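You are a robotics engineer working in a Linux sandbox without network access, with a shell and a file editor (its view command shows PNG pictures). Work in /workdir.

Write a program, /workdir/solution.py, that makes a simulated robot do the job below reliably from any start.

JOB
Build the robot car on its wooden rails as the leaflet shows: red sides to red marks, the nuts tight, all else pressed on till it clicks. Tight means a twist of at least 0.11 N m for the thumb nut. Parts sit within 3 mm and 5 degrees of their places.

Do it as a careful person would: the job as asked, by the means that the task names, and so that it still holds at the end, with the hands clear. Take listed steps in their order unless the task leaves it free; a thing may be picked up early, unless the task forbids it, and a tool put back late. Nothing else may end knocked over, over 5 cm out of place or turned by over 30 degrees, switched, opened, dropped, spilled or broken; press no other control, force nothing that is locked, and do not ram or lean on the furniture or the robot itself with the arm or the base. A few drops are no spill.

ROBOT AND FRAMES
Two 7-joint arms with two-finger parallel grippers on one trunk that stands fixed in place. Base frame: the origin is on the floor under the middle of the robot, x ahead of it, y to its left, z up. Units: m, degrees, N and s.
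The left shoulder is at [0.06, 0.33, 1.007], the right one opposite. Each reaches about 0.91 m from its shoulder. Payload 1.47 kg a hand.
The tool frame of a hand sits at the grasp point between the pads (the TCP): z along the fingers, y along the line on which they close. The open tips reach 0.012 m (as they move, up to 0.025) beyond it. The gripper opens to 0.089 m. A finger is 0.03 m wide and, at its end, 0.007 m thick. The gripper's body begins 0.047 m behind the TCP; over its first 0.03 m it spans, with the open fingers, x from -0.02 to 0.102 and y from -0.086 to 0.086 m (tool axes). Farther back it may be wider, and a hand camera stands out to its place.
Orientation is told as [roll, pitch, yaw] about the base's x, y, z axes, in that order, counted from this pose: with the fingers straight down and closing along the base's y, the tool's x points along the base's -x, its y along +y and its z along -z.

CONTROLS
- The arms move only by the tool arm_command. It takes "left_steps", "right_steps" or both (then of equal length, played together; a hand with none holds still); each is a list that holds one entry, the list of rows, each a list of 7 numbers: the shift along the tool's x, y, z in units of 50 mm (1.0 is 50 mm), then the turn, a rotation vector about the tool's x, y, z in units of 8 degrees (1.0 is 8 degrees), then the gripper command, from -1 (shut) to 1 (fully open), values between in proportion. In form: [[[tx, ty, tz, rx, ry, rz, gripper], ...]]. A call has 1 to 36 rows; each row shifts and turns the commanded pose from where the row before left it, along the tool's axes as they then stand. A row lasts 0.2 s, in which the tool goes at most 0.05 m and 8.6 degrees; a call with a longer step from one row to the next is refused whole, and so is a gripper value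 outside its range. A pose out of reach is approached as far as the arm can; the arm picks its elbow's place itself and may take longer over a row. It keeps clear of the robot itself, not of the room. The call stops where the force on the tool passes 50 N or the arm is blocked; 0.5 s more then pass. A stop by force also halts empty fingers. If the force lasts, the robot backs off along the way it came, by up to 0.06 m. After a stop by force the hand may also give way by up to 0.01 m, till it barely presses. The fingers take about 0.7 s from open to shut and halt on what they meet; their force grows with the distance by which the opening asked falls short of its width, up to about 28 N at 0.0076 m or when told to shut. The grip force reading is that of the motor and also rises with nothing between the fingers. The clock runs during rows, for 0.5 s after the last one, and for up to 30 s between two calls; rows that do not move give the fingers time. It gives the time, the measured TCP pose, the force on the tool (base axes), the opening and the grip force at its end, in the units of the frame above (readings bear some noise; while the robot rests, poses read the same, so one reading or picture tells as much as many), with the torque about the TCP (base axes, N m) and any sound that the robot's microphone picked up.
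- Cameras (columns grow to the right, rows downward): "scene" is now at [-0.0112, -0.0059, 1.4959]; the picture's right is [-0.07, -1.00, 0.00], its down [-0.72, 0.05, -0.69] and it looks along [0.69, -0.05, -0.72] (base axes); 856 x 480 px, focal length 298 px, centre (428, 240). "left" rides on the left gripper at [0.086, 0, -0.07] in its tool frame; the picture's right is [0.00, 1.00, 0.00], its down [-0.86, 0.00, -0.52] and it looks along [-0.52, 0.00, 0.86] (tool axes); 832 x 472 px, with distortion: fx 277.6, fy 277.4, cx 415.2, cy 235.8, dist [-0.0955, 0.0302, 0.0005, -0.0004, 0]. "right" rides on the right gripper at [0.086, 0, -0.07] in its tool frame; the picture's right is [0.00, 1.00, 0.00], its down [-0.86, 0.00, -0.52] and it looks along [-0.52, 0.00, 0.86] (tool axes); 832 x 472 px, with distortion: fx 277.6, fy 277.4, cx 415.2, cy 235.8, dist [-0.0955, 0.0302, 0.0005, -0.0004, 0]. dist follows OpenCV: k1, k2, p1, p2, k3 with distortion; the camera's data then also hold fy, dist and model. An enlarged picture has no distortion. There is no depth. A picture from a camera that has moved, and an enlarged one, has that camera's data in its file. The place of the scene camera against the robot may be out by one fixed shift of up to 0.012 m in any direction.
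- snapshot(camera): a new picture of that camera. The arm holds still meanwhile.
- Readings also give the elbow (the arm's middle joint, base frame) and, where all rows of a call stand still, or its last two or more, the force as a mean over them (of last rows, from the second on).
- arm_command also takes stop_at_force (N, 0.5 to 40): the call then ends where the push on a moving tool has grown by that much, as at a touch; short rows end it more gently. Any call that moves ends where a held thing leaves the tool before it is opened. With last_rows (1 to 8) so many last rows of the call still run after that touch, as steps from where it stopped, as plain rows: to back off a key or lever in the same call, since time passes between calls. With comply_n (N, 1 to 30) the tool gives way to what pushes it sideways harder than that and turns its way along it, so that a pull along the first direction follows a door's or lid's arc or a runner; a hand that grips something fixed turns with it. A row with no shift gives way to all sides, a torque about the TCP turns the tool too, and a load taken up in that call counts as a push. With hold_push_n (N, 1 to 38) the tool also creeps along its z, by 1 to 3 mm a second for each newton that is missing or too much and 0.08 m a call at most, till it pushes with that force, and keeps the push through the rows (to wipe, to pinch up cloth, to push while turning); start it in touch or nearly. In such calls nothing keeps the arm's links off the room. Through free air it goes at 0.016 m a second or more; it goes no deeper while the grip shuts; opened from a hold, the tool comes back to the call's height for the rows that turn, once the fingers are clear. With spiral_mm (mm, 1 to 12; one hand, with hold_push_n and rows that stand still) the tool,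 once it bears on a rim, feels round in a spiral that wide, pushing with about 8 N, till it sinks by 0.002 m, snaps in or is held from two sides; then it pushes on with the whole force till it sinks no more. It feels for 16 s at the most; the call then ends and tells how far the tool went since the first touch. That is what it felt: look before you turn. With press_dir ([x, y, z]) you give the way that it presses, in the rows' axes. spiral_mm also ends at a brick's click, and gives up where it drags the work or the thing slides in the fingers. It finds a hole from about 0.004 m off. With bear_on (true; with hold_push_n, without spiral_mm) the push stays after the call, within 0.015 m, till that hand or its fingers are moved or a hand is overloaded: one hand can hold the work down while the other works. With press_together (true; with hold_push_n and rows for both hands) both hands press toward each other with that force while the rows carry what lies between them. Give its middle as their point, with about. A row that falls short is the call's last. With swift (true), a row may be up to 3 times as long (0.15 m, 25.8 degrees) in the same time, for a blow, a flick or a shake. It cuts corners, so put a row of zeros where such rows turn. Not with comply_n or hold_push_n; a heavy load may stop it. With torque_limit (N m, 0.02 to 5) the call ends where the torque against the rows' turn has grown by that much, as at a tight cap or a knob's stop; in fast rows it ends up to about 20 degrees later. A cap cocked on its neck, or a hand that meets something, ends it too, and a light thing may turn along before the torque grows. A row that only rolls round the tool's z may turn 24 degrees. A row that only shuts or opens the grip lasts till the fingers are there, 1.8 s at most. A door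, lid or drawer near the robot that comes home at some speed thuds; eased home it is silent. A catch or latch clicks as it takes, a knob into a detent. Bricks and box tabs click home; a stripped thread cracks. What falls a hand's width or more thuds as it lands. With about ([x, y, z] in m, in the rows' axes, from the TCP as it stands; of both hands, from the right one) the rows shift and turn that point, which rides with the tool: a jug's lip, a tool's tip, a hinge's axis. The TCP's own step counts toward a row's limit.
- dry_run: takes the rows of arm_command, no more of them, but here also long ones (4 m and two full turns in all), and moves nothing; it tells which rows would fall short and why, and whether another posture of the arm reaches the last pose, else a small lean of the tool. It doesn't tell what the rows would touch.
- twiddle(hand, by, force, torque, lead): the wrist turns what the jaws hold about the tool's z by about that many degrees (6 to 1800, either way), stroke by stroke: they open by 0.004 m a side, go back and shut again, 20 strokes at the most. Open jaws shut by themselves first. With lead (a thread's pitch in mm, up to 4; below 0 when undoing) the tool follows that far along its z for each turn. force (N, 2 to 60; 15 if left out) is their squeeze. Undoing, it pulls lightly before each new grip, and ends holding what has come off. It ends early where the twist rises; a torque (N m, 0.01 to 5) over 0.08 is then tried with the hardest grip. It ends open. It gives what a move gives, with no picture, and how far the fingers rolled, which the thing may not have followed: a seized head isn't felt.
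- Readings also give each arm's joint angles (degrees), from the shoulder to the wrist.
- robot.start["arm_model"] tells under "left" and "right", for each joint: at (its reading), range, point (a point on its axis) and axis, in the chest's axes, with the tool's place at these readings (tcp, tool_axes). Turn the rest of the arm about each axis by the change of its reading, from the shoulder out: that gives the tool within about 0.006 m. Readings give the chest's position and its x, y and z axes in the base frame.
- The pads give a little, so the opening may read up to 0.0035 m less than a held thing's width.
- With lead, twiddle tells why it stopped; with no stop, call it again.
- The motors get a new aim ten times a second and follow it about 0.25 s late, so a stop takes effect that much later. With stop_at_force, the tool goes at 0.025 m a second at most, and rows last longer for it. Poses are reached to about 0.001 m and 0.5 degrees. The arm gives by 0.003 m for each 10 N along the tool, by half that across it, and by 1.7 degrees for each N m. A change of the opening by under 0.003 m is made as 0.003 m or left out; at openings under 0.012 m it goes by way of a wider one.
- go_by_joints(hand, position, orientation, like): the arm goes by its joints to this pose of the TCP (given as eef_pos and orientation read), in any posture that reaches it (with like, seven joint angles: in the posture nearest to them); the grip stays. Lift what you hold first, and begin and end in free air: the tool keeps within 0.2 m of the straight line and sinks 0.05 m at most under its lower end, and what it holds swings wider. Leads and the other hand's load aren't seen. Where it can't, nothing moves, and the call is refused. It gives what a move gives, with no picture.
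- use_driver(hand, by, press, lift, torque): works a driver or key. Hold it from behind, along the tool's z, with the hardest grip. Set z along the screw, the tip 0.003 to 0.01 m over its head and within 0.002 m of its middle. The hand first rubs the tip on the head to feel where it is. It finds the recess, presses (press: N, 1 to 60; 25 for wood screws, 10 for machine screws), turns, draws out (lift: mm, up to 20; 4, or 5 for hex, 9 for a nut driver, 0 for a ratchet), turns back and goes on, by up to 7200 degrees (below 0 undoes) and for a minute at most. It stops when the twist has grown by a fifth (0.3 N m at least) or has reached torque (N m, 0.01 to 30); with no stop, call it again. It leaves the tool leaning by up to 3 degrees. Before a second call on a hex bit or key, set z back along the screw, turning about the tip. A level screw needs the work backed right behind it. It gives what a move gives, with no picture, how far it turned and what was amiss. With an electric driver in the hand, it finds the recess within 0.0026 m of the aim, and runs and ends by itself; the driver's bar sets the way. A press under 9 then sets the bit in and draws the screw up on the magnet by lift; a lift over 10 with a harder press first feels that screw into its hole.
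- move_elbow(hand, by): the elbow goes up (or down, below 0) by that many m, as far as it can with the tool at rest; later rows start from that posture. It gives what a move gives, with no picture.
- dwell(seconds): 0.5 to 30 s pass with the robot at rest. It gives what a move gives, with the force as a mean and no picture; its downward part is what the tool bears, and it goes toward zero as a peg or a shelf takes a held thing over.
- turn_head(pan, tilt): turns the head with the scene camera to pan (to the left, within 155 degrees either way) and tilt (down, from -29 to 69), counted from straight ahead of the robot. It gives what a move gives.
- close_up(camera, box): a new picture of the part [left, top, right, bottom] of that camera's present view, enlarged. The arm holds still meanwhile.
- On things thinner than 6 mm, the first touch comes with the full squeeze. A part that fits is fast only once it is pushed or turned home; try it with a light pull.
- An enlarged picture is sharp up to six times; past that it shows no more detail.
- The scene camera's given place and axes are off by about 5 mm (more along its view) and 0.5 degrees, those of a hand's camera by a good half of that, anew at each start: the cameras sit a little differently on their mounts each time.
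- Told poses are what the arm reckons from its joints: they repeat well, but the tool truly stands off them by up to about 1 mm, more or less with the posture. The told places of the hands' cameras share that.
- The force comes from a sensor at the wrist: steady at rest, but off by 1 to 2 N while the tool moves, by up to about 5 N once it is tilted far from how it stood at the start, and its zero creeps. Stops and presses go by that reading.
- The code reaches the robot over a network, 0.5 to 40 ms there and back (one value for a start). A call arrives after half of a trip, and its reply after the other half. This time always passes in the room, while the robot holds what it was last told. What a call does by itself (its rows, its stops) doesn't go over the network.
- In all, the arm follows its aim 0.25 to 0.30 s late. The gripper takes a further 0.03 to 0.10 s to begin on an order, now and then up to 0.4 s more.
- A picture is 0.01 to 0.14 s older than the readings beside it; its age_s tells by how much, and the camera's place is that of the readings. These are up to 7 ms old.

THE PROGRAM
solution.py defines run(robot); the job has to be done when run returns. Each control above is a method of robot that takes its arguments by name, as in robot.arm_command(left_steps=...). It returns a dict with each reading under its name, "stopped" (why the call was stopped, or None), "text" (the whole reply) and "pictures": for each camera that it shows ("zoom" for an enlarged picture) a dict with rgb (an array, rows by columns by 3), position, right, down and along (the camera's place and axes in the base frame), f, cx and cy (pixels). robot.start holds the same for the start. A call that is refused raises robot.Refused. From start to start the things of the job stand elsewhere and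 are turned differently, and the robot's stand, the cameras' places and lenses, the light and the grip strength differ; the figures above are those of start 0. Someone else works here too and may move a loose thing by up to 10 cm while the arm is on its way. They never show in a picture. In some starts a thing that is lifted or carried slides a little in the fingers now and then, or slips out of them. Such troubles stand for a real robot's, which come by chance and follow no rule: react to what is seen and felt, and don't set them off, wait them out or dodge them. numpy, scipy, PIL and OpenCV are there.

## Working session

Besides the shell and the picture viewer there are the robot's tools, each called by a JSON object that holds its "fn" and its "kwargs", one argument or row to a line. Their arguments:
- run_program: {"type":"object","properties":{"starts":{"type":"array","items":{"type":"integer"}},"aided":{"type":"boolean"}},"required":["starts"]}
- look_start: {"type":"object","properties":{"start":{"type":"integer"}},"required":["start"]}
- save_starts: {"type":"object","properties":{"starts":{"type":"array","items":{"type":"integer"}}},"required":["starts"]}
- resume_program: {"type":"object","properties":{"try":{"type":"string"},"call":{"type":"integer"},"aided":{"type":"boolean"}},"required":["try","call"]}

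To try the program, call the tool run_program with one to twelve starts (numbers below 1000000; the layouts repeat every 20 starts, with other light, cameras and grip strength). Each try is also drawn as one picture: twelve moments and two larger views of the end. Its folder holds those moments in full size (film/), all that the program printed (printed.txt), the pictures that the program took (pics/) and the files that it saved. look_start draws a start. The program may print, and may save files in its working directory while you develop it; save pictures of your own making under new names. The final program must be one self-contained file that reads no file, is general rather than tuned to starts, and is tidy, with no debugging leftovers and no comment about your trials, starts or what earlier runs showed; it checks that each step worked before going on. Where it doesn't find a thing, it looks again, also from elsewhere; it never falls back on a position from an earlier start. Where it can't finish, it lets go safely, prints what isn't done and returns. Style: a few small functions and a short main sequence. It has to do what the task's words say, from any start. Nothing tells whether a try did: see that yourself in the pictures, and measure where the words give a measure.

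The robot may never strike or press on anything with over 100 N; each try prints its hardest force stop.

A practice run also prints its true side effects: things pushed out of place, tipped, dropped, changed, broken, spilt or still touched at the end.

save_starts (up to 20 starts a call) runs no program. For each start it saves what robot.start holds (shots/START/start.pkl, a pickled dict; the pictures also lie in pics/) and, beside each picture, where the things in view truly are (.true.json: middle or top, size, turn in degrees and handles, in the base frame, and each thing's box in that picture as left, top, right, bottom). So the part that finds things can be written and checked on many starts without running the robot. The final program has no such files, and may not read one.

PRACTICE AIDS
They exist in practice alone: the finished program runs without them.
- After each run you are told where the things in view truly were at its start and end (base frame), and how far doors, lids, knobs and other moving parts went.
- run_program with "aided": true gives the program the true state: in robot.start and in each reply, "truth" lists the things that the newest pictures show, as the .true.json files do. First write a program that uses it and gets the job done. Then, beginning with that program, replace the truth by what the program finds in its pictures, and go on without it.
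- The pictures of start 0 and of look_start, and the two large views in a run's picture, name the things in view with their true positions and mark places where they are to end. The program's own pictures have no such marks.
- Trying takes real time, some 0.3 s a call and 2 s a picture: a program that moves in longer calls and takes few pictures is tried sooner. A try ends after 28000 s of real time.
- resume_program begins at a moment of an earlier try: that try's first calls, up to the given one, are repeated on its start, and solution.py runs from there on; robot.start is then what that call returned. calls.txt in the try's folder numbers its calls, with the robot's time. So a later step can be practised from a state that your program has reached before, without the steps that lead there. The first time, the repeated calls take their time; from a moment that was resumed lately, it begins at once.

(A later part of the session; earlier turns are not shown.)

```bash
cd /workdir && cat src/geom.py src/see.py src/find.py
```

```text
import collections
import contextlib
import functools
import itertools

import cv2
import numpy as np
from scipy.spatial import ConvexHull, cKDTree
from scipy.spatial.transform import Rotation

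# ---------------------------------------------------------------- poses (mm, degrees)

UP = np.array([0, 0, 1.0])
SIDES = (1, -1)


def shift(x=0.0, y=0.0, z=0.0):
    pose = np.eye(4)
    pose[:3, 3] = x, y, z
    return pose


def turn(x=0.0, y=0.0, z=0.0):
    """The pose turned by this rotation vector."""
    pose = np.eye(4)
    pose[:3, :3] = Rotation.from_rotvec([x, y, z], degrees=True).as_matrix()
    return pose


def inv(pose):
    return np.linalg.inv(pose)


def place(pose, points):
    return np.asarray(points, float) @ pose[:3, :3].T + pose[:3, 3]


def twist(pose):
    """A pose as six numbers: its shift and its rotation vector."""
    return np.r_[pose[:3, 3], Rotation.from_matrix(pose[:3, :3]).as_rotvec(degrees=True)]


def untwist(six):
    return shift(*six[:3]) @ turn(*six[3:])


def heading(pose):
    return np.degrees(np.arctan2(pose[1, 0], pose[0, 0]))


def leaning(lean, yaw=0.0):
    """Fingers down and leaning ahead, with the hand's camera on the side away from the robot."""
    return turn(z=yaw) @ turn(y=-lean) @ turn(x=180)


def sideways(side):
    """Fingers down and leaning ahead, one behind the other, with the camera to the left (1) or right (-1)."""
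    return turn(y=-25) @ leaning(0, 90 * side)


def lifted(pose, height):
    return shift(z=height) @ pose


def at_height(pose, height):
    return lifted(pose, height - pose[2, 3])


def level(pose):
    return shift(*pose[:3, 3]) @ turn(z=heading(pose))


def spins(axis, count=24):
    """Poses turned in even steps about an axis (0, 1, 2)."""
    return np.array([turn(*np.eye(3)[axis] * 360 * k / count) for k in range(count)])


def angle(a, b):
    """By how much poses are turned against each other."""
    return np.degrees(np.arccos(np.clip(((a * b)[..., :3, :3].sum(axis=(-2, -1)) - 1) / 2, -1, 1)))


def unit(vectors):
    return vectors / (np.linalg.norm(vectors, axis=-1, keepdims=True) + 1e-12)


# ---------------------------------------------------------------- shapes


class Solid:
    """A convex piece of a thing: the hull of some points, grown by a fillet."""

    def __init__(self, points, colour, fillet=0.0):
        self.points, self.colour, self.fillet = np.array(points, float), colour, fillet
        self.planes = np.unique(ConvexHull(self.points).equations.round(5), axis=0)
        self.planes[:, 3] -= fillet
        self.middle = self.points.mean(axis=0)
        self.radius = np.linalg.norm(self.points - self.middle, axis=1).max() + 2 * fillet

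    def moved(self, pose):
        return Solid(place(pose, self.points), self.colour, self.fillet)

    def holds(self, point):
        return (self.planes @ [*point, 1]).max() < 1.5

    def depth(self, eye, rays):
        """How far each ray from the eye goes till it meets the solid."""
        way, depth = self.middle - eye, np.full(len(rays), np.inf)
        near = (rays @ way) ** 2 > way @ way - self.radius ** 2
        slope = np.float32(rays[near] @ self.planes[:, :3].T + 1e-12)
        far = np.float32(-self.planes[:, :3] @ eye - self.planes[:, 3]) / slope
        enter = (far * (slope < 0)).max(axis=1)
        leave = np.where(slope > 0, far, np.inf).min(axis=1)
        depth[near] = np.where(enter < leave, enter, np.inf)
        return depth

    def outline(self, eye, step):
        """Points along the outline as seen from the eye, and their outward normals."""
        look = unit(self.middle - eye)
        across = unit(np.cross(look, [0.83, 0.41, 0.37]))
        rays = self.points - eye
        flat = rays @ np.c_[across, np.cross(look, across)] / (rays @ look)[:, None]
        ring = cv2.convexHull(np.float32(flat * 1000), returnPoints=False)[:, 0]
        start, side = self.points[ring], self.points[np.roll(ring, -1)] - self.points[ring]
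        normal = np.cross(side, unit(start - eye))
        length = np.linalg.norm(normal, axis=1)
        ends = np.cumsum(length)
        at = np.arange(step / 2, ends[-1], step)
        k = np.searchsorted(ends, at)
        part = 1 - (ends[k] - at) / length[k]
        return start[k] + side[k] * part[:, None] + unit(normal[k]) * self.fillet, unit(normal[k])


def box(colour, x, y, z, fillet=0.0):
    """A box over these spans; one number stands for a span about the middle."""
    spans = [(-s / 2, s / 2) if np.isscalar(s) else sorted(s) for s in (x, y, z)]
    corners = itertools.product(*[(low + fillet, high - fillet) for low, high in spans])
    return Solid(list(corners), colour, fillet)


def rod(colour, axis, centre, *rings):
    """A turned piece along an axis (0, 1, 2) through centre; each ring is (place, diameter)."""
    angle = np.linspace(0, 2 * np.pi, 24 if rings[0][1] < 25 else 48, endpoint=False)
    circle = np.c_[np.cos(angle), np.sin(angle)] / 2
    return Solid(np.vstack([np.insert(centre + circle * width, axis, at, axis=1)
                            for at, width in rings]), colour)


def disc(colour, centre, height, width):
    return rod(colour, 2, centre, (height, width), (height + 0.05, width))


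def tip_reach(gap):
    """How far the finger tips stand beyond the TCP; the linkage swings them on an arc."""
    return np.sqrt(55 ** 2 - (gap / 2 - 9) ** 2) - 29.94


def fingers(gap):
    """Pads, finger plates and knuckles in the tool frame."""
    tip = tip_reach(gap)

    def slab(inner, outer, half, end, bevel):
        profile = (half, tip - 39), (half, end - bevel), (half - bevel, end)
        return [Solid([(e * x, s * (gap / 2 + y), z) for e in SIDES for y in (inner, outer)
                       for x, z in profile], 'finger') for s in SIDES]

    return (slab(0, 2, 14.7, tip - 1.35, 1.85) + slab(2, 7, 15.8, tip, 2.35)
            + slab(7, 14, 7.8, tip - 11.55, 0.01))


def linkage(gap):
    """Roughly what the links behind the fingers hide."""
    tip = tip_reach(gap)
    return [box('finger', 36, (s * (gap / 2 - 1), s * (gap / 2 + 40)), (tip - 80, tip - 33)) for s in SIDES]


# ---------------------------------------------------------------- seeing
# A thing in the scene is a pair: its solids and its pose.


class View:
    """An undistorted picture with its camera's pose."""

    def __init__(self, picture, correction=np.eye(4)):
        self.rgb, self.f = picture['rgb'], picture['f']
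        self.centre = np.array([picture['cx'], picture['cy']]) - 0.5
        self.size = np.array(self.rgb.shape[1::-1])
        self.told = shift(*1000 * np.asarray(picture['position']))
        axes = np.c_[picture['right'], picture['down'], picture['along']]
        self.told[:3, :3] = Rotation.from_matrix(axes).as_matrix()
        self.pose = self.told @ correction
        self.smooth = cv2.GaussianBlur(np.float32(self.rgb), (0, 0), 1.1)
        self.edge_maps = None

    def balanced(self):
        """The picture with the mat in its usual colour."""
        red, green, blue = np.moveaxis(self.smooth, -1, 0)
        mat = self.smooth[(blue > 1.3 * red) & (blue < 2.3 * red) & (blue > 1.1 * green)]
        return self.smooth * np.float32([86, 116, 146] / np.median(mat, axis=0) if len(mat) > 5000 else 1)

    def masks(self):
        return colour_masks(self.balanced)

    def layers(self):
        steel = 0.7 + 0.3 * self.masks['grey'] - 0.6 * self.masks['black']
        return np.float32([self.masks.get(colour, steel) for colour in COLOURS])

    def pixels(self, points):
        seen = place(inv(self.pose), points)
        return seen[..., :2] / np.maximum(seen[..., 2:], 1) * self.f + self.centre

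    def rays(self, pixels):
        """The rays through these pixels, each as two points."""
        ends = place(self.pose, np.c_[(pixels - self.centre) / self.f, np.ones(len(pixels))])
        return np.stack(np.broadcast_arrays(self.pose[:3, 3], ends), axis=1)

    def shows(self, points, margin=3):
        at = self.pixels(points)
        return ((at > margin) & (at < self.size - 1 - margin)).all(axis=-1)

    def cover(self, things):
        """The pixels that these things take up."""
        mask = np.zeros(self.size[::-1], np.uint8)
        for solids, pose in things:
            for solid in solids:
                hull = cv2.convexHull(np.int32(self.pixels(place(pose, solid.points))))
                cv2.fillConvexPoly(mask, hull, 1)
        return mask

    def at(self, image, pixels, layer=0):
        width, height = map(int, self.size)
        u, v = np.int32(pixels[..., 0] + 0.5).clip(0, width - 1), np.int32(pixels[..., 1] + 0.5).clip(0, height - 1)
        return image.take((layer * height + v) * width + u)

    def edge_distance(self, pixels, angles):
        """Pixels to the nearest edge whose normal lies at about that angle."""
        if self.edge_maps is None:
            slopes = np.array([cv2.Sobel(self.smooth, cv2.CV_32F, *d) for d in ((1, 0), (0, 1))])
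            strongest = (slopes ** 2).sum(axis=0).argmax(axis=-1)
            dx, dy = np.take_along_axis(slopes, strongest[None, ..., None], -1)[..., 0]
            edges = cv2.Canny(np.int16(dx), np.int16(dy), 20, 36, L2gradient=True) > 0
            self.edge_maps = np.array([
                cv2.distanceTransform(np.uint8(~edges | (abs(np.cos(np.arctan2(dy, dx) - a)) < 0.91)),
                                      cv2.DIST_L2, 3) for a in np.arange(8) * np.pi / 8])
        return self.at(self.edge_maps, pixels, np.int32(angles * 8 / np.pi + 8.5) & 7)


def first_hit(things, eye, rays, skip=None):
    """The depth and the colour of what each ray meets first."""
    depth, colour = np.full(len(rays), np.inf), np.full(len(rays), 'mat', object)
    for solids, pose in things:
        own_eye, own_rays = place(inv(pose), eye), rays @ pose[:3, :3]
        for solid in solids:
            if solid is not skip:
                met = solid.depth(own_eye, own_rays)
                colour[met < depth] = solid.colour
                depth = np.minimum(met, depth)
    return depth, colour


def outlines(eye, step, solids, pose, others=()):
    """Points where the thing's outlines should show to the eye, their normals, and which are not of steel."""
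    lines = [solid.outline(place(inv(pose), eye), step) for solid in solids]
    owner = np.concatenate([np.full(len(line[0]), k) for k, line in enumerate(lines)])
    points = place(pose, np.vstack([line[0] for line in lines]))
    normals = np.vstack([line[1] for line in lines]) @ pose[:3, :3].T
    colour = np.array([solid.colour for solid in solids], object)[owner]
    free = np.linalg.norm(points - eye, axis=1) - 0.6 - np.array([s.fillet for s in solids])[owner] / 2
    keep = np.ones(len(points), bool)
    for aside in (-0.5, 0.5):
        rays = unit(points + aside * normals - eye)
        depth, behind = first_hit(others, eye, rays)
        for k, solid in enumerate(solids):
            met = np.where(owner == k, np.inf, first_hit([([solid], pose)], eye, rays)[0])
            behind[met < depth] = solid.colour
            depth = np.minimum(met, depth)
        keep &= depth > free
    keep &= behind != colour
    return points[keep], normals[keep], colour[keep] != 'steel'


def visible_edges(view, solids, pose, others):
    eye = view.pose[:3, 3]
    points, normals, keep = outlines(eye, max(0.8, 6 * np.linalg.norm(eye - pose[:3, 3]) / view.f), solids, pose, others)
    keep = (keep | (abs(pose[2, 2]) < 0.8)) & view.shows(points, 8)  # upright steel mirrors the ground
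    return points[keep], normals[keep]


def edge_offsets(view, points, normals, reach):
    """How far along its normal the picture has an edge near each point (nan: none)."""
    sight = points - view.pose[:3, 3]
    pixel = np.linalg.norm(sight, axis=1).mean() / view.f
    count = int(2 * reach / pixel) + 3
    steps = np.arange(-count, count + 1) * pixel
    across = points[:, None] + normals[:, None] * steps[:, None]
    along = 2 * pixel * unit(np.cross(normals, sight))[:, None]
    colours = sum(cv2.remap(view.smooth, np.float32(view.pixels(across + k * along)), None,
                            cv2.INTER_LINEAR, borderMode=cv2.BORDER_REPLICATE) for k in (-1, 0, 1)) / 3
    slope = np.linalg.norm(colours[:, 2:] - colours[:, :-2], axis=2) / 2
    before, middle, after = slope[:, :-2], slope[:, 1:-1], slope[:, 2:]
    peaks = np.where((middle > before) & (middle >= after) & (middle > 3), middle, 0)
    pick = np.arange(len(points)), (np.sqrt(peaks) * np.exp(-(steps[2:-2] / reach) ** 2 / 2)).argmax(axis=1)
    fine = (before - after)[pick] / (2 * (before + after - 2 * middle)[pick] - 1e-6)
    return np.where(peaks[pick] > 0, steps[2:-2][pick[1]] + pixel * fine, np.nan)


def search(view, points, normals, axes, slack):
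    """The twist about these axes, of about the size of slack, that lays the points on edges best."""
    pick = np.linspace(0, len(points) - 1, min(len(points), 200)).astype(int)
    points, normals = points[pick], normals[pick]
    flat = view.pixels(points + normals) - view.pixels(points)
    angles, scale = np.arctan2(flat[:, 1], flat[:, 0]), np.linalg.norm(flat, axis=1)
    own, dice = place(inv(axes), points), np.random.default_rng(0)
    tries = dice.uniform(-2, 2, (2500, 6)) * slack * dice.uniform(0.1, 1, (2500, 1)) ** 0.5
    for spread in (0.3, 0.15, 0.07, 0):
        turns = Rotation.from_rotvec(tries[:, 3:], degrees=True).as_matrix()
        moved = place(axes, own @ turns.transpose(0, 2, 1) + tries[:, None, :3])
        miss = np.minimum(view.edge_distance(view.pixels(moved), angles) / scale, 1.5).mean(axis=1)
        best = tries[np.argsort(miss + 0.005 * ((tries / slack) ** 2).sum(axis=1))[:20]]
        tries = np.vstack([best, np.repeat(best, 40, axis=0) + dice.normal(0, spread, (800, 6)) * slack])
    return best[0]


def fit(view, solids, pose, slack, others=(), axes=None, least=12):
    """Fit a thing's outlines to the picture. Gives its pose and the share of outline that was found.

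    slack tells how far off the given pose may be (mm, degrees) along and about the axes.
    """
    axes = pose if axes is None else axes
    slack, start, found = np.array(slack, float), inv(axes) @ pose, 0.0
    points, normals = visible_edges(view, solids, pose, others)
    if len(points) < least:
        return pose, found
    six = search(view, points, normals, axes, slack)
    coarse = max(1, np.linalg.norm(points - view.pose[:3, 3], axis=1).mean() / view.f / 0.35)
    for reach in coarse * np.array([0.9, 0.6, 0.4, 0.3, 0.3]):
        pose = axes @ untwist(six) @ start
        points, normals = visible_edges(view, solids, pose, others)
        if len(points) < least:
            return pose, 0.0
        offsets = edge_offsets(view, points, normals, reach)
        found, seen = np.mean(abs(offsets) < 0.35 * coarse), np.isfinite(offsets)
        arms, ways = place(inv(axes), points[seen]) - six[:3], normals[seen] @ axes[:3, :3]
        slopes = np.c_[ways, np.radians(np.cross(arms, ways))]
        weighted = slopes.T / (1 + (offsets[seen] / reach / 0.4) ** 2) / 0.25 ** 2
        six = six + np.linalg.solve(weighted @ slopes + np.diag(slack ** -2),
                                    weighted @ offsets[seen] - six / slack ** 2)
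    DEV.fitted(view, points, offsets); DEV.count = len(points)  # dev
    return axes @ untwist(six) @ start, found


COLOURS = ['red', 'orange', 'yellow', 'green', 'blue', 'white', 'grey', 'black', 'hole', 'brass', 'collar', 'spokes', 'steel']


def colour_masks(picture):
    """For each colour of the kit, the pixels that may show it."""
    hue, pure, light = cv2.split(cv2.cvtColor(picture / 255, cv2.COLOR_RGB2HSV))

    def tint(middle, spread, least, most=1.0):
        return (abs((hue - middle + 180) % 360 - 180) < spread) & (pure > least) & (pure <= most)

    masks = {'red': tint(355, 22, 0.25), 'orange': tint(27, 12, 0.52), 'yellow': tint(60, 16, 0.3),
             'green': tint(135, 38, 0.22), 'blue': tint(222, 12, 0.53),
             'white': (pure < 0.22) & (light > 0.33), 'grey': (pure < 0.22) & (light > 0.18),
             'black': (pure < 0.3) & (light < 0.47) | (light < 0.2),
             'hole': light < cv2.morphologyEx(light, cv2.MORPH_CLOSE, np.ones((25, 25))) - 0.12,
             'mat': tint(208, 14, 0.27, 0.62), 'wood': tint(38, 9, 0.25, 0.56)}
    masks['brass'] = masks['collar'] = masks['white'] | tint(60, 30, 0.2)
    masks['spokes'] = masks['yellow'] | masks['black']
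    return {colour: np.uint8(mask) if colour in ('white', 'grey', 'brass', 'black')
            else cv2.dilate(np.uint8(mask), np.ones((3, 3))) for colour, mask in masks.items()}
```

```bash
cd /workdir && cat src/hunt.py src/kit.py src/hand.py
```

```text
Find = collections.namedtuple('Find', 'score likeness pose shape views')
ANY_HEIGHT = -2, 85
DICE = np.random.default_rng(0)
WAYS = unit(np.array([(np.sqrt(1 - z * z) * np.cos(2.39996 * k), np.sqrt(1 - z * z) * np.sin(2.39996 * k), z)
                      for k, z in enumerate(np.linspace(-1, 1, 300))]))


class Shape:
    """Some solids, and how they look from all round."""

    def __init__(self, solids):
        self.solids = solids
        points = np.vstack([solid.points + solid.fillet * way for solid in solids for way in (*np.eye(3), *-np.eye(3))])
        self.size, self.centre = np.ptp(points, axis=0), (points.min(axis=0) + points.max(axis=0)) / 2
        self.hull = points[ConvexHull(points).vertices]

    @functools.cache
    def look(self, way):
        """From one of the WAYS: eight groups of points of one colour each, points on the outlines,
        and a weight that favours the look which accounts for more edges."""
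        eye, radius = self.centre + 220 * WAYS[way], np.linalg.norm(self.size) / 2
        across = unit(np.cross(WAYS[way], [0.83, 0.41, 0.37]))
        grid = np.mgrid[-1:1:48j, -1:1:48j].reshape(2, -1).T * radius
        rays = unit(self.centre + grid @ [across, np.cross(WAYS[way], across)] - eye)
        depth, colour = first_hit([(self.solids, np.eye(4))], eye, rays)
        names, areas = np.unique(colour[colour != 'mat'], return_counts=True)
        shares = np.cumsum(areas ** 0.5) / np.sum(areas ** 0.5)
        names = names[np.searchsorted(shares, np.arange(0.5, 8) / 8)]
        picks = np.array([DICE.choice(np.flatnonzero(colour == name), 10) for name in names]).ravel()
        points, normals, dull = outlines(eye, radius / 20, self.solids, np.eye(4))
        some = np.flatnonzero(dull | (abs(WAYS[way, 2]) < 0.7))
        weight, some = (len(some) / 150) ** 0.25, some[np.linspace(0, len(some) - 1, 60).astype(int)]
        points = np.vstack([eye + rays[picks] * depth[picks, None], points[some], (points + normals)[some]])
        return np.float32([*points.T, np.ones(len(points))]), np.int32([COLOURS.index(name) for name in names]), weight

    def likeness(self, view, poses, blur):
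        """How well the picture shows the shape at each of these poses, from 0 to 1."""
        eyes = ((view.pose[:3, 3] - poses[:, :3, 3])[:, None] @ poses[:, :3, :3])[:, 0]
        ways, which = np.unique(((eyes - self.centre) @ WAYS.T).argmax(axis=1), return_inverse=True)
        points, colours, weights = (np.array(part)[which] for part in zip(*map(self.look, ways)))
        seen = np.float32(inv(view.pose)[:3] @ poses) @ points
        pixels = seen[:, :2] * (float(view.f) / seen[:, 2:]) + np.float32(view.centre)[:, None]
        patches, edges, beside = np.split(pixels.swapaxes(1, 2), [80, 140], axis=1)
        shares = view.at(view.layers, patches.reshape(-1, 8, 10, 2), colours[..., None]) @ np.full(10, 0.1, np.float32)
        across, down = np.moveaxis(beside - edges, -1, 0)
        misses = view.edge_distance(edges, np.arctan2(down, across)) / (1.3 + float(blur) * np.sqrt(across ** 2 + down ** 2))
        return weights * (np.exp(np.log(shares + 0.2).mean(axis=1)) - 0.2) * (1 - np.minimum(misses, 1).mean(axis=1))

    def lowest(self, poses):
        return (poses[..., 2, :3] @ self.hull.T).min(axis=-1) + poses[..., 2, 3]

    def jiggled(self, poses, spread):
        """The poses, shifted and turned about the shape's centre by chance."""
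        sixes = DICE.normal(size=(len(poses), 6)) * spread
        moved, centres = poses.copy(), poses[:, :3] @ [*self.centre, 1]
        moved[:, :3, :3] = Rotation.from_rotvec(sixes[:, 3:], degrees=True).as_matrix() @ poses[:, :3, :3]
        moved[:, :3, 3] = centres + sixes[:, :3] - moved[:, :3, :3] @ self.centre
        return moved

    def hunt(self, views, rays, turns, floors, spread):
        """Let a swarm of poses climb to the best likeness; gives that likeness and that pose.

        The swarm starts with these turns on the rays, which are pairs of points. Its lowest points
        stay between the two floors.
        """
        def rate(poses, step):
            lowest = self.lowest(poses)
            poses[:, 2, 3] += np.clip(lowest, *floors) - lowest
            return np.mean([self.likeness(view, poses, 0.5 + 4 * step) for view in views], axis=0)

        poses, (eyes, ends) = turns @ shift(*-self.centre), DICE.choice(rays, len(turns)).swapaxes(0, 1)
        heights = DICE.uniform(*floors, len(poses)) - self.lowest(poses)
        poses[:, :3, 3] += eyes + (ends - eyes) * ((heights - eyes[:, 2]) / (ends - eyes)[:, 2])[:, None]
        for step in np.geomspace(1, 0.06, 8):
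            scores = rate(poses, step)
            for _ in range(5):
                tries = self.jiggled(poses, step * np.array(spread) * DICE.uniform(0.2, 1, (len(poses), 1)))
                rated = rate(tries, step)
                poses[rated > scores], scores = tries[rated > scores], np.maximum(rated, scores)
            order = np.argsort(-scores)
            poses = poses[np.r_[order[:len(poses) // 3], order[:len(poses) // 6 + 1], np.repeat(order[:3], 10)]]
        return scores.max(), poses[0]


def chance_turns(count, lies=None):
    """Turns by chance: any, or else those that only swing one of these lies about the vertical."""
    turns = np.tile(np.eye(4), (count, 1, 1))
    if lies is None:
        turns[:, :3, :3] = Rotation.from_quat(DICE.normal(size=(count, 4))).as_matrix()
        return turns
    turns[:, :3, :3] = Rotation.from_rotvec(DICE.uniform(-np.pi, np.pi, (count, 1)) * UP).as_matrix()
    return turns @ DICE.choice(lies, count)


def patches(view, colour, least, known, within=1):
    """For each patch of this colour that has so many pixels and is not a known thing's, the rays through it."""
    same = [([solid for solid in solids if solid.colour == colour], pose) for solids, pose in known]
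    mask = view.masks[colour] & within & ~cv2.dilate(view.cover(view.hand + same), np.ones((5, 5)))
    count, labels, stats, _ = cv2.connectedComponentsWithStats(cv2.morphologyEx(mask, cv2.MORPH_OPEN, np.ones((4, 4))))
    return [view.rays(np.argwhere(labels == k)[:, ::-1]) for k in range(1, count) if stats[k, 4] > least]


def changes(view, earlier):
    """The pixels about which a lookout differs from an earlier one."""
    corners = [(x, y, -RAILS) for x in (-100, 100) for y in (-200, 200)]
    warp = cv2.getPerspectiveTransform(*[np.float32(each.pixels(place(each.car, corners))) for each in (earlier, view)])
    old, near = cv2.warpPerspective(earlier.balanced, warp, view.size, borderMode=cv2.BORDER_REPLICATE), np.ones((5, 5))
    off = np.maximum(view.balanced - cv2.dilate(old, near), cv2.erode(old, near) - view.balanced).max(axis=2)
    return cv2.dilate(cv2.morphologyEx(np.uint8(off > 22), cv2.MORPH_OPEN, np.ones((3, 3))), near)


def guess(views, kind, rays, mat, heights, effort=1):
    """Such a part on these rays: as it was laid out or else, where heights are given, lying on the
    mat or anyhow between those heights over it. The usual gets an allowance."""
    size = 2 + kind.size.max() / 12
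    flat, free, play = [size, size, 1, 0, 0, 20], [size, size, size, 20, 20, 20], np.array([-1.5, 1.5])
    ways = [(0.08 if kind.laid_out is kind else 0.14, kind.laid_out, chance_turns(200 * effort, [np.eye(4)]), kind.rest + play, flat),
            (0.06, kind, chance_turns(300 * effort, kind.lies), play, flat),
            (0, kind, chance_turns(800 * effort), heights, free)]
    found = []
    for allowance, shape, turns, floors, spread in ways[:1] if heights is None else ways:
        likeness, pose = shape.hunt(views, rays, turns, mat + np.array(floors), spread)
        found.append(Find(likeness + allowance, likeness, pose, shape, views))
    DEV.guess = [round(float(f[0]), 2) for f in found]  # dev
    return max(found, key=lambda find: find.score)


def identify(views, kind, find, mat):
    """A thorough guess in new pictures at a part found before; a second one starts where the first ends."""
    heights = ANY_HEIGHT
    for effort in 2, 4:
        eye, middle = find.views[0].pose[:3, 3], place(find.pose, kind.centre)
        rays = np.array([(eye, middle + miss) for miss in DICE.normal(0, 3, (200, 3))])
        again = guess(views, kind, rays, mat, heights, effort)
        find = again if find.views is not views or again.score > find.score else find
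        heights = np.fmax(place(find.pose, kind.centre)[2] - mat - [0.6 * kind.size.max(), 0.2 * kind.size.min()], -2)
    return find


# ---------------------------------------------------------------- the kit
# Every thing is drawn as it sits on the car: x from the headlights to the motors, z up.

STUDS = [(81, 38), (81, -38), (-47, 45), (-47, -45)]
RAILS = 33  # from the mat to the chassis' top

CHASSIS = [box('orange', 182, 110, (-0.2, 0)),
           box('black', (-29.8, -4.2), 62.7, (0, 11)), box('red', (-29.5, -4.4), (-37.6, -31.4), (0, 0.2)),
           box('black', (-41.4, -37.4), 22.2, (0, 8.5)), box('red', (-66.6, -62.6), 22.2, (0, 8.5)),
           box('black', (-91, -77.5), 36, (0, 9))]
for _s in SIDES:
    CHASSIS += [box('black', (68.5, 71.5), (26 * _s, 44 * _s), (0, 8), 0.8),
                box('black', (55.1, 67.1), (22.1 * _s, 25.1 * _s), (0, 8), 0.8),
                box('black', (1.6, 4.6), (28 * _s, 42 * _s), (0, 8), 0.8),
                box('black', (30.6, 47.6), (17.1 * _s, 25.1 * _s), (0, 9)),
                box('black', (30.6, 47.6), (44.9 * _s, 52.9 * _s), (0, 9))]
for _stud in STUDS:
    CHASSIS += [rod('steel', 2, _stud, (0, 4), (39, 4)), rod('white', 2, _stud, (39, 4), (49, 4), (50, 2))]
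UNDERNEATH = box('mat', 182, 110, (-RAILS, 0))

LIES = np.array([turn(), turn(x=180), turn(x=90), turn(x=-90), turn(y=90), turn(y=-90)])


class Kind(Shape):
    """A sort of part: its shape, how it rests on the mat, and how it is held and set in."""

    def __init__(self, name, solids, width, tips, depth, stand=(), rest=0, alike=spins(2, 1), back=UP,
                 clicks=True, peek=(0, 0), lead=2.4, par=0.7):
        super().__init__(solids)
        self.name = name
        self.width = width  # between the pads
        self.grasps = np.array(tips) @ shift(z=-tip_reach(width))  # the tool's usual poses in the part's frame
        self.depth = depth  # from its first touch with the car to its seat
        self.started = depth - lead  # so near its seat it has surely gone in
        self.laid_out = Shape([*solids, *stand]) if stand else self  # with what it stands in at first
        self.rest = rest  # how high over the mat it then lies
        self.alike = alike  # the turns after which it is the same again
        self.back = np.array(back)  # the side from which it goes on
        self.clicks = clicks
        self.peek = peek  # how far aside it has to be held for the camera to see its place
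        self.par = par  # the likeness that pictures of it usually reach
        self.colour = next(solid.colour for solid in solids if solid.colour != 'steel')
        self.weight = np.average([s.middle for s in solids], 0, [ConvexHull(s.points).volume for s in solids])
        self.lies = np.array([lie for lie in LIES if self.steady(lie)])

    def steady(self, lie):
        """Whether it stays as it is put on the mat."""
        points = place(lie, self.hull - self.weight)
        low = points[:, 2].min()
        foot = points[points[:, 2] < low + 2.2, :2]
        return np.r_[foot.max(axis=0), -foot.min(axis=0)].min() > -0.16 * low


def tips_at(x, z, lean=25):
    """The middle of the finger tips. The hand leans, for it does not reach the car pointing down;
    to reach farther, it leans more about the tips' lower corner."""
    return [shift(x, 0, z) @ leaning(lean) @ shift(-15) @ turn(y=more) @ shift(15) for more in (0, 8, 16)]


def motor(name, side):
    axis = (0, 11.2)
    return Kind(name, [box('yellow', 37, 19, (0, 22.4), 2),
                       rod('yellow', 0, axis, (-18.5, 19), (-25.4, 19)),
                       rod('steel', 0, axis, (-25.4, 19), (-39.3, 19)),
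                       rod('black', 0, axis, (-39.3, 17.6), (-44.5, 17.6)),
                       rod('white', 1, (7.5, 11.2), (9.5 * side, 5.4), (19 * side, 5.4), (20 * side, 3.9))],
                19, tips_at(-3, 16.7), depth=9, clicks=False)


def wheel(name, side):
    tyre = (-13, 50.2), (-11.1, 57.8), (-6.8, 62.1), (6.8, 62.1), (11.1, 57.8), (13, 50.2)
    return Kind(name, [rod('black', 1, (0, 0), *tyre), rod('yellow', 1, (0, 0), (-13 * side, 12), (-25 * side, 12))]
                + [rod('spokes', 1, (0, 0), (13.05 * s, 48), (13.1 * s, 48)) for s in SIDES],
                62, [shift(y=5 * side) @ turn(y=-more) @ sideways(side) @ shift(z=7) for more in (0, 8, 16)],
                depth=11.5, lead=6, alike=spins(1), back=(0, side, 0), par=0.5)


LEFT_MOTOR, RIGHT_MOTOR = motor('left motor', 1), motor('right motor', -1)
LEFT_WHEEL, RIGHT_WHEEL = wheel('left wheel', 1), wheel('right wheel', -1)
STRAP = Kind('strap', [box('white', 12, 30.9, (21.6, 25), 0.9)]
             + [box('white', 12, (12.4 * s, 15.4 * s), (0, 21.6)) for s in SIDES],
             31, tips_at(8, 18.5), depth=8, alike=spins(2, 2))
PACK = Kind('power pack', [box('green', 18.9, (-19.9, 27.9), (0, 28), 1.5),
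                           box('red', 18.9, (-27.9, -20), (0, 28), 1.5), box('white', (-9.55, -9.5), (-15.8, 23.8), (9, 24.3))],
            56, tips_at(6, 19), depth=9)
DRIVER = Kind('motor driver', [box('green', 28, 42, (7.8, 9.3)), box('red', (-14, -11.45), 42, (9.3, 9.35)),
                               box('black', (-5.1, 8.9), 22, (9.3, 24.4))]
              + [box('steel', (12.3 * s, 12.9 * s), 18.5, (0, 7.8)) for s in SIDES]
              + [box('blue', 11, (14.1 * s, 20.5 * s), (9.3, 18.5), 0.5) for s in SIDES],
              42, tips_at(6, 8.8, 20), depth=5.2)
LIGHTS = Kind('headlight bar', [box('black', 9.9, 76, (7, 23), 1.9), box('black', 6, 30, (0, 7))]
              + [rod('white', 0, (y, 15), (-5, 9.6), (-8.3, 9.6)) for y in (-28, -14, 14, 28)],
              76, tips_at(7, 16), depth=7, stand=[box('black', 18.1, 44.1, (-2, 7))])
SPACER = Kind('spacer', [rod('steel', 2, (0, 0), (0, 12), (35.7, 12)),
                         rod('white', 2, (0, 0), (35.7, 11.8), (36, 11.2)), disc('hole', (0, 0), 36, 4.6),
                         disc('white', (0, 0), -0.05, 11.6), disc('hole', (0, 0), -0.1, 4.6)],
              12, tips_at(8, 31, 30), depth=50, lead=6, clicks=False, par=0.6,
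              alike=np.vstack([spins(2), shift(z=36) @ turn(x=180) @ spins(2)]))
DECK = Kind('upper deck', [box('blue', 148, 108, (2.5, 3)), box('black', (-37.8, 13.8), 30.6, (3, 15)),
                           box('black', (41.5, 54.5), 13, (3, 14))]
            + [disc('hole', (x - 17, y), 3, 4.45) for x, y in STUDS],
            30.6, tips_at(4, 10.8), depth=14, rest=14.5, clicks=False, peek=(-70, 0))
NUT = Kind('thumb nut', [rod('steel', 2, (0, 0), (3.5, 18), (11.7, 18)), rod('steel', 2, (0, 0), (0, 8.8), (3.5, 8.8)),
                         disc('brass', (0, 0), 11.7, 18), disc('brass', (0, 0), 3.45, 18), disc('collar', (0, 0), -0.05, 8.8),
                         disc('hole', (0, 0), 11.75, 4.65), disc('hole', (0, 0), -0.1, 4.65)],
           18.5, tips_at(10, 10.2, 32), depth=11, alike=spins(2), clicks=False)
RECEIVER = Kind('receiver', [box('grey', 44.9, 24, (0, 21), 2.1), box('white', 34, 16, (21, 21.05))],
                24, tips_at(6, 18), depth=10, alike=spins(2, 2))
ANTENNA = Kind('antenna', [rod('black', 2, (0, 0), (0, 11), (15.5, 11), (19, 8.5)),
                           rod('black', 2, (0, 0), (19, 8.5), (64, 7)), rod('brass', 2, (0, 0), (-9, 4.8), (0, 4.8)),
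                           rod('red', 2, (0, 0), (63.8, 7.3), (68.2, 7.3)),
                           rod('black', 2, (0, 0), (68.2, 7), (71.5, 7), (74.8, 4.1))],
               8, tips_at(7, 27, 28), depth=9, stand=[box('black', 24, 24, (-11, 0))], alike=spins(2),
               peek=(0, -30), par=0.6)


# ---------------------------------------------------------------- the hands

MOUNT = shift(86, 0, -70) @ turn(-24.4, -24.41, 87.55)  # a hand's camera in its tool frame, as told
OPEN = 89


class Trouble(Exception):
    """A step that did not work."""


def fell_short(reply):
    return any('out of reach' in key for key in reply)


class Hand:
    """One arm with its gripper and camera."""

    def __init__(self, robot, name, readings):
        self.robot, self.name, self.readings = robot, name, readings
        self.side = 1 if name == 'left' else -1
        self.lens, self.model = robot.start['pictures'][name], robot.start['arm_model'][name]
        self.shoulder = np.array([60, 330 * self.side, 1007])
        self.opening = OPEN
        self.part = None  # the kind of part that it holds
        self.held, self.refuge = None, None  # that part's pose in the tool frame, and where it can be left
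        self.clicks = 0
        self.correction = np.eye(4)  # from the told camera to the true one
        self.bias = np.zeros(3)  # of the TCP's reading against the steadier place of the camera
        self.aim, self.looks = self.pose, 0  # the commanded pose, and how many pictures bear it out

    def read(self, what):
        return np.array(self.readings[f'{self.name}_{what}'])

    @property
    def pose(self):
        pose = shift(*1000 * self.read('eef_pos') + self.bias)
        pose[:3, :3] = (Rotation.from_euler('xyz', self.read('orientation'), degrees=True).as_matrix()
                        @ np.diag([-1, 1, -1]))
        return pose

    @property
    def gap(self):
        return 1000 * float(self.read('finger_gap'))

    @property
    def holding(self):
        return self.read('grip_force') > 8 and self.gap > self.opening + 3

    def rows(self, poses, openings=None):
        """The rows that lead from the commanded pose through these poses."""
        steps = [twist(inv(a) @ b) for a, b in zip([self.aim, *poses], poses)]
        return [[*map(float, six[:3] / 50), *map(float, six[3:] / 8), float(2 * opening / OPEN - 1)]
                for six, opening in zip(steps, openings or itertools.repeat(self.opening))]

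    def play(self, poses, openings=None, **options):
        """Run through the poses, a row each, and keep track of the commanded pose."""
        for first in range(0, len(poses), 36):
            way = [self.aim, *poses[first:first + 36]]
            rows = self.rows(way[1:], openings and openings[first:])
            reply = self.robot.arm_command(**{self.name + '_steps': [rows]}, **options)
            self.readings.update(reply)
            DEV.reply(self, reply, options)  # dev
            self.aim = way[-1]
            self.clicks += any(sound in str(reply.get('heard')) for sound in ('snap', 'click'))
            if 'lies on the row' in str(reply['stopped']):
                fine = [a @ untwist(k / 20 * twist(inv(a) @ b)) for a, b in zip(way, way[1:]) for k in range(21)]
                self.aim = min(fine, key=lambda pose: np.linalg.norm(twist(inv(pose) @ self.pose)))
            elif reply['stopped'] or fell_short(reply) or 'hold_push_n' in options:
                self.aim, self.looks = self.pose, 0
            if self.part and 'left the tool' in str(reply['stopped']):
                raise Trouble('the part has slipped out of the fingers')
            if reply['stopped'] or fell_short(reply):
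                self.looks = 0
                break
        return reply

    def way(self, poses, stride=45.0, swing=7.5):
        """Even steps along the straight lines through these poses."""
        way = []
        for start, end in zip([self.aim, *poses], poses):
            six = twist(inv(start) @ end)
            count = int(np.ceil(max(np.linalg.norm(six[:3]) / stride, np.linalg.norm(six[3:]) / swing)))
            way += [start @ untwist(six * (k + 1) / count) for k in range(count)]
        return way

    def move(self, *poses, stride=45.0, settle=0, **options):
        if np.linalg.norm((poses[-1] - self.aim)[:3, 3]) > 100:
            self.looks = 0
        return self.play(self.way(poses, stride) + [poses[-1]] * settle or [self.aim], **options)

    def go(self, *poses, **options):
        """A move that has to reach its end."""
        reply = self.move(*poses, **options)
        if reply['stopped'] or fell_short(reply):
            raise Trouble(reply['stopped'] or f'the {self.name} arm does not reach that far')

    def reaches(self, poses):
        reply = self.robot.dry_run(**{self.name + '_steps': [self.rows(poses)]})
        if 'every row is in reach' not in reply['text']: DEV.log('   dry', reply['text'][:300])  # dev
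        return 'every row is in reach' in reply['text']

    def press(self, way, force, poses=None, **options):
        """Push with this force along a way in the base frame."""
        way = [float(v) for v in self.aim[:3, :3].T @ unit(np.array(way, float))]
        self.play(poses or [self.aim] * 6, hold_push_n=force, press_dir=way, **options)

    def grip(self, opening):
        self.opening = min(opening, OPEN)
        self.play([self.aim] * 2)

    def look(self, centre, radius):
        """An enlarged picture that shows this much about a point."""
        x, y, depth = place(inv(self.aim @ MOUNT @ self.correction), centre)
        lens, spread = self.lens, (x * x + y * y) / depth ** 2
        scale = lens['f'] * (1 + lens['dist'][0] * spread + lens['dist'][1] * spread ** 2) / depth
        size = np.array(lens['rgb'].shape[1::-1])
        half = np.clip(radius * lens['f'] / depth / size[1], 1 / 12, 1 / 2) * size
        middle = np.clip([lens['cx'] + x * scale, lens['cy'] + y * scale], half, size - half)
        reply = self.robot.close_up(camera=self.name, box=[int(v) for v in (*middle - half, *middle + half)])
        view = View(reply['pictures']['zoom'], self.correction)
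        view.tool = view.told @ inv(MOUNT)
        view.hand = [(fingers(self.gap) + linkage(self.gap), view.tool)]
        self.looks += 1
        DEV.drift = twist(inv(self.aim) @ view.tool)  # dev
        self.bias += (view.tool - self.pose)[:3, 3] / min(self.looks, 3)
        self.aim = self.aim @ untwist(twist(inv(self.aim) @ view.tool) / min(self.looks, 3))
        DEV.view(self, view)  # dev
        return view

    def turn_round(self):
        """Roll the wrist, the way its last joint allows, till the camera is on the far side."""
        sense = np.sign(np.dot(self.model['axis'][6], self.model['tool_axes'][2]))
        angle, joint = twist(inv(self.aim) @ leaning(0))[5], self.read('joint angles')[6]
        angle = min((angle - 360, angle, angle + 360), key=lambda a: abs(joint + sense * a))
        self.play([self.aim @ turn(z=angle * k / 12) for k in range(1, 13)])

    def calibrate(self):
        """Find where the camera truly sits, from its picture of the fingers."""
        for opening, slack in (60, 4), (24, 0.5):
            self.grip(opening)
            view = self.look(place(self.aim, [0, 0, 8]), 27)
            seen, found = fit(view, fingers(self.gap), view.tool, [slack] * 3 + [0.15] * 3,
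                              [(linkage(self.gap), view.tool)])
            self.correction = inv(MOUNT) @ inv(seen) @ view.pose
            DEV.log('calibrate', self.name, twist(self.correction), found)  # dev
```

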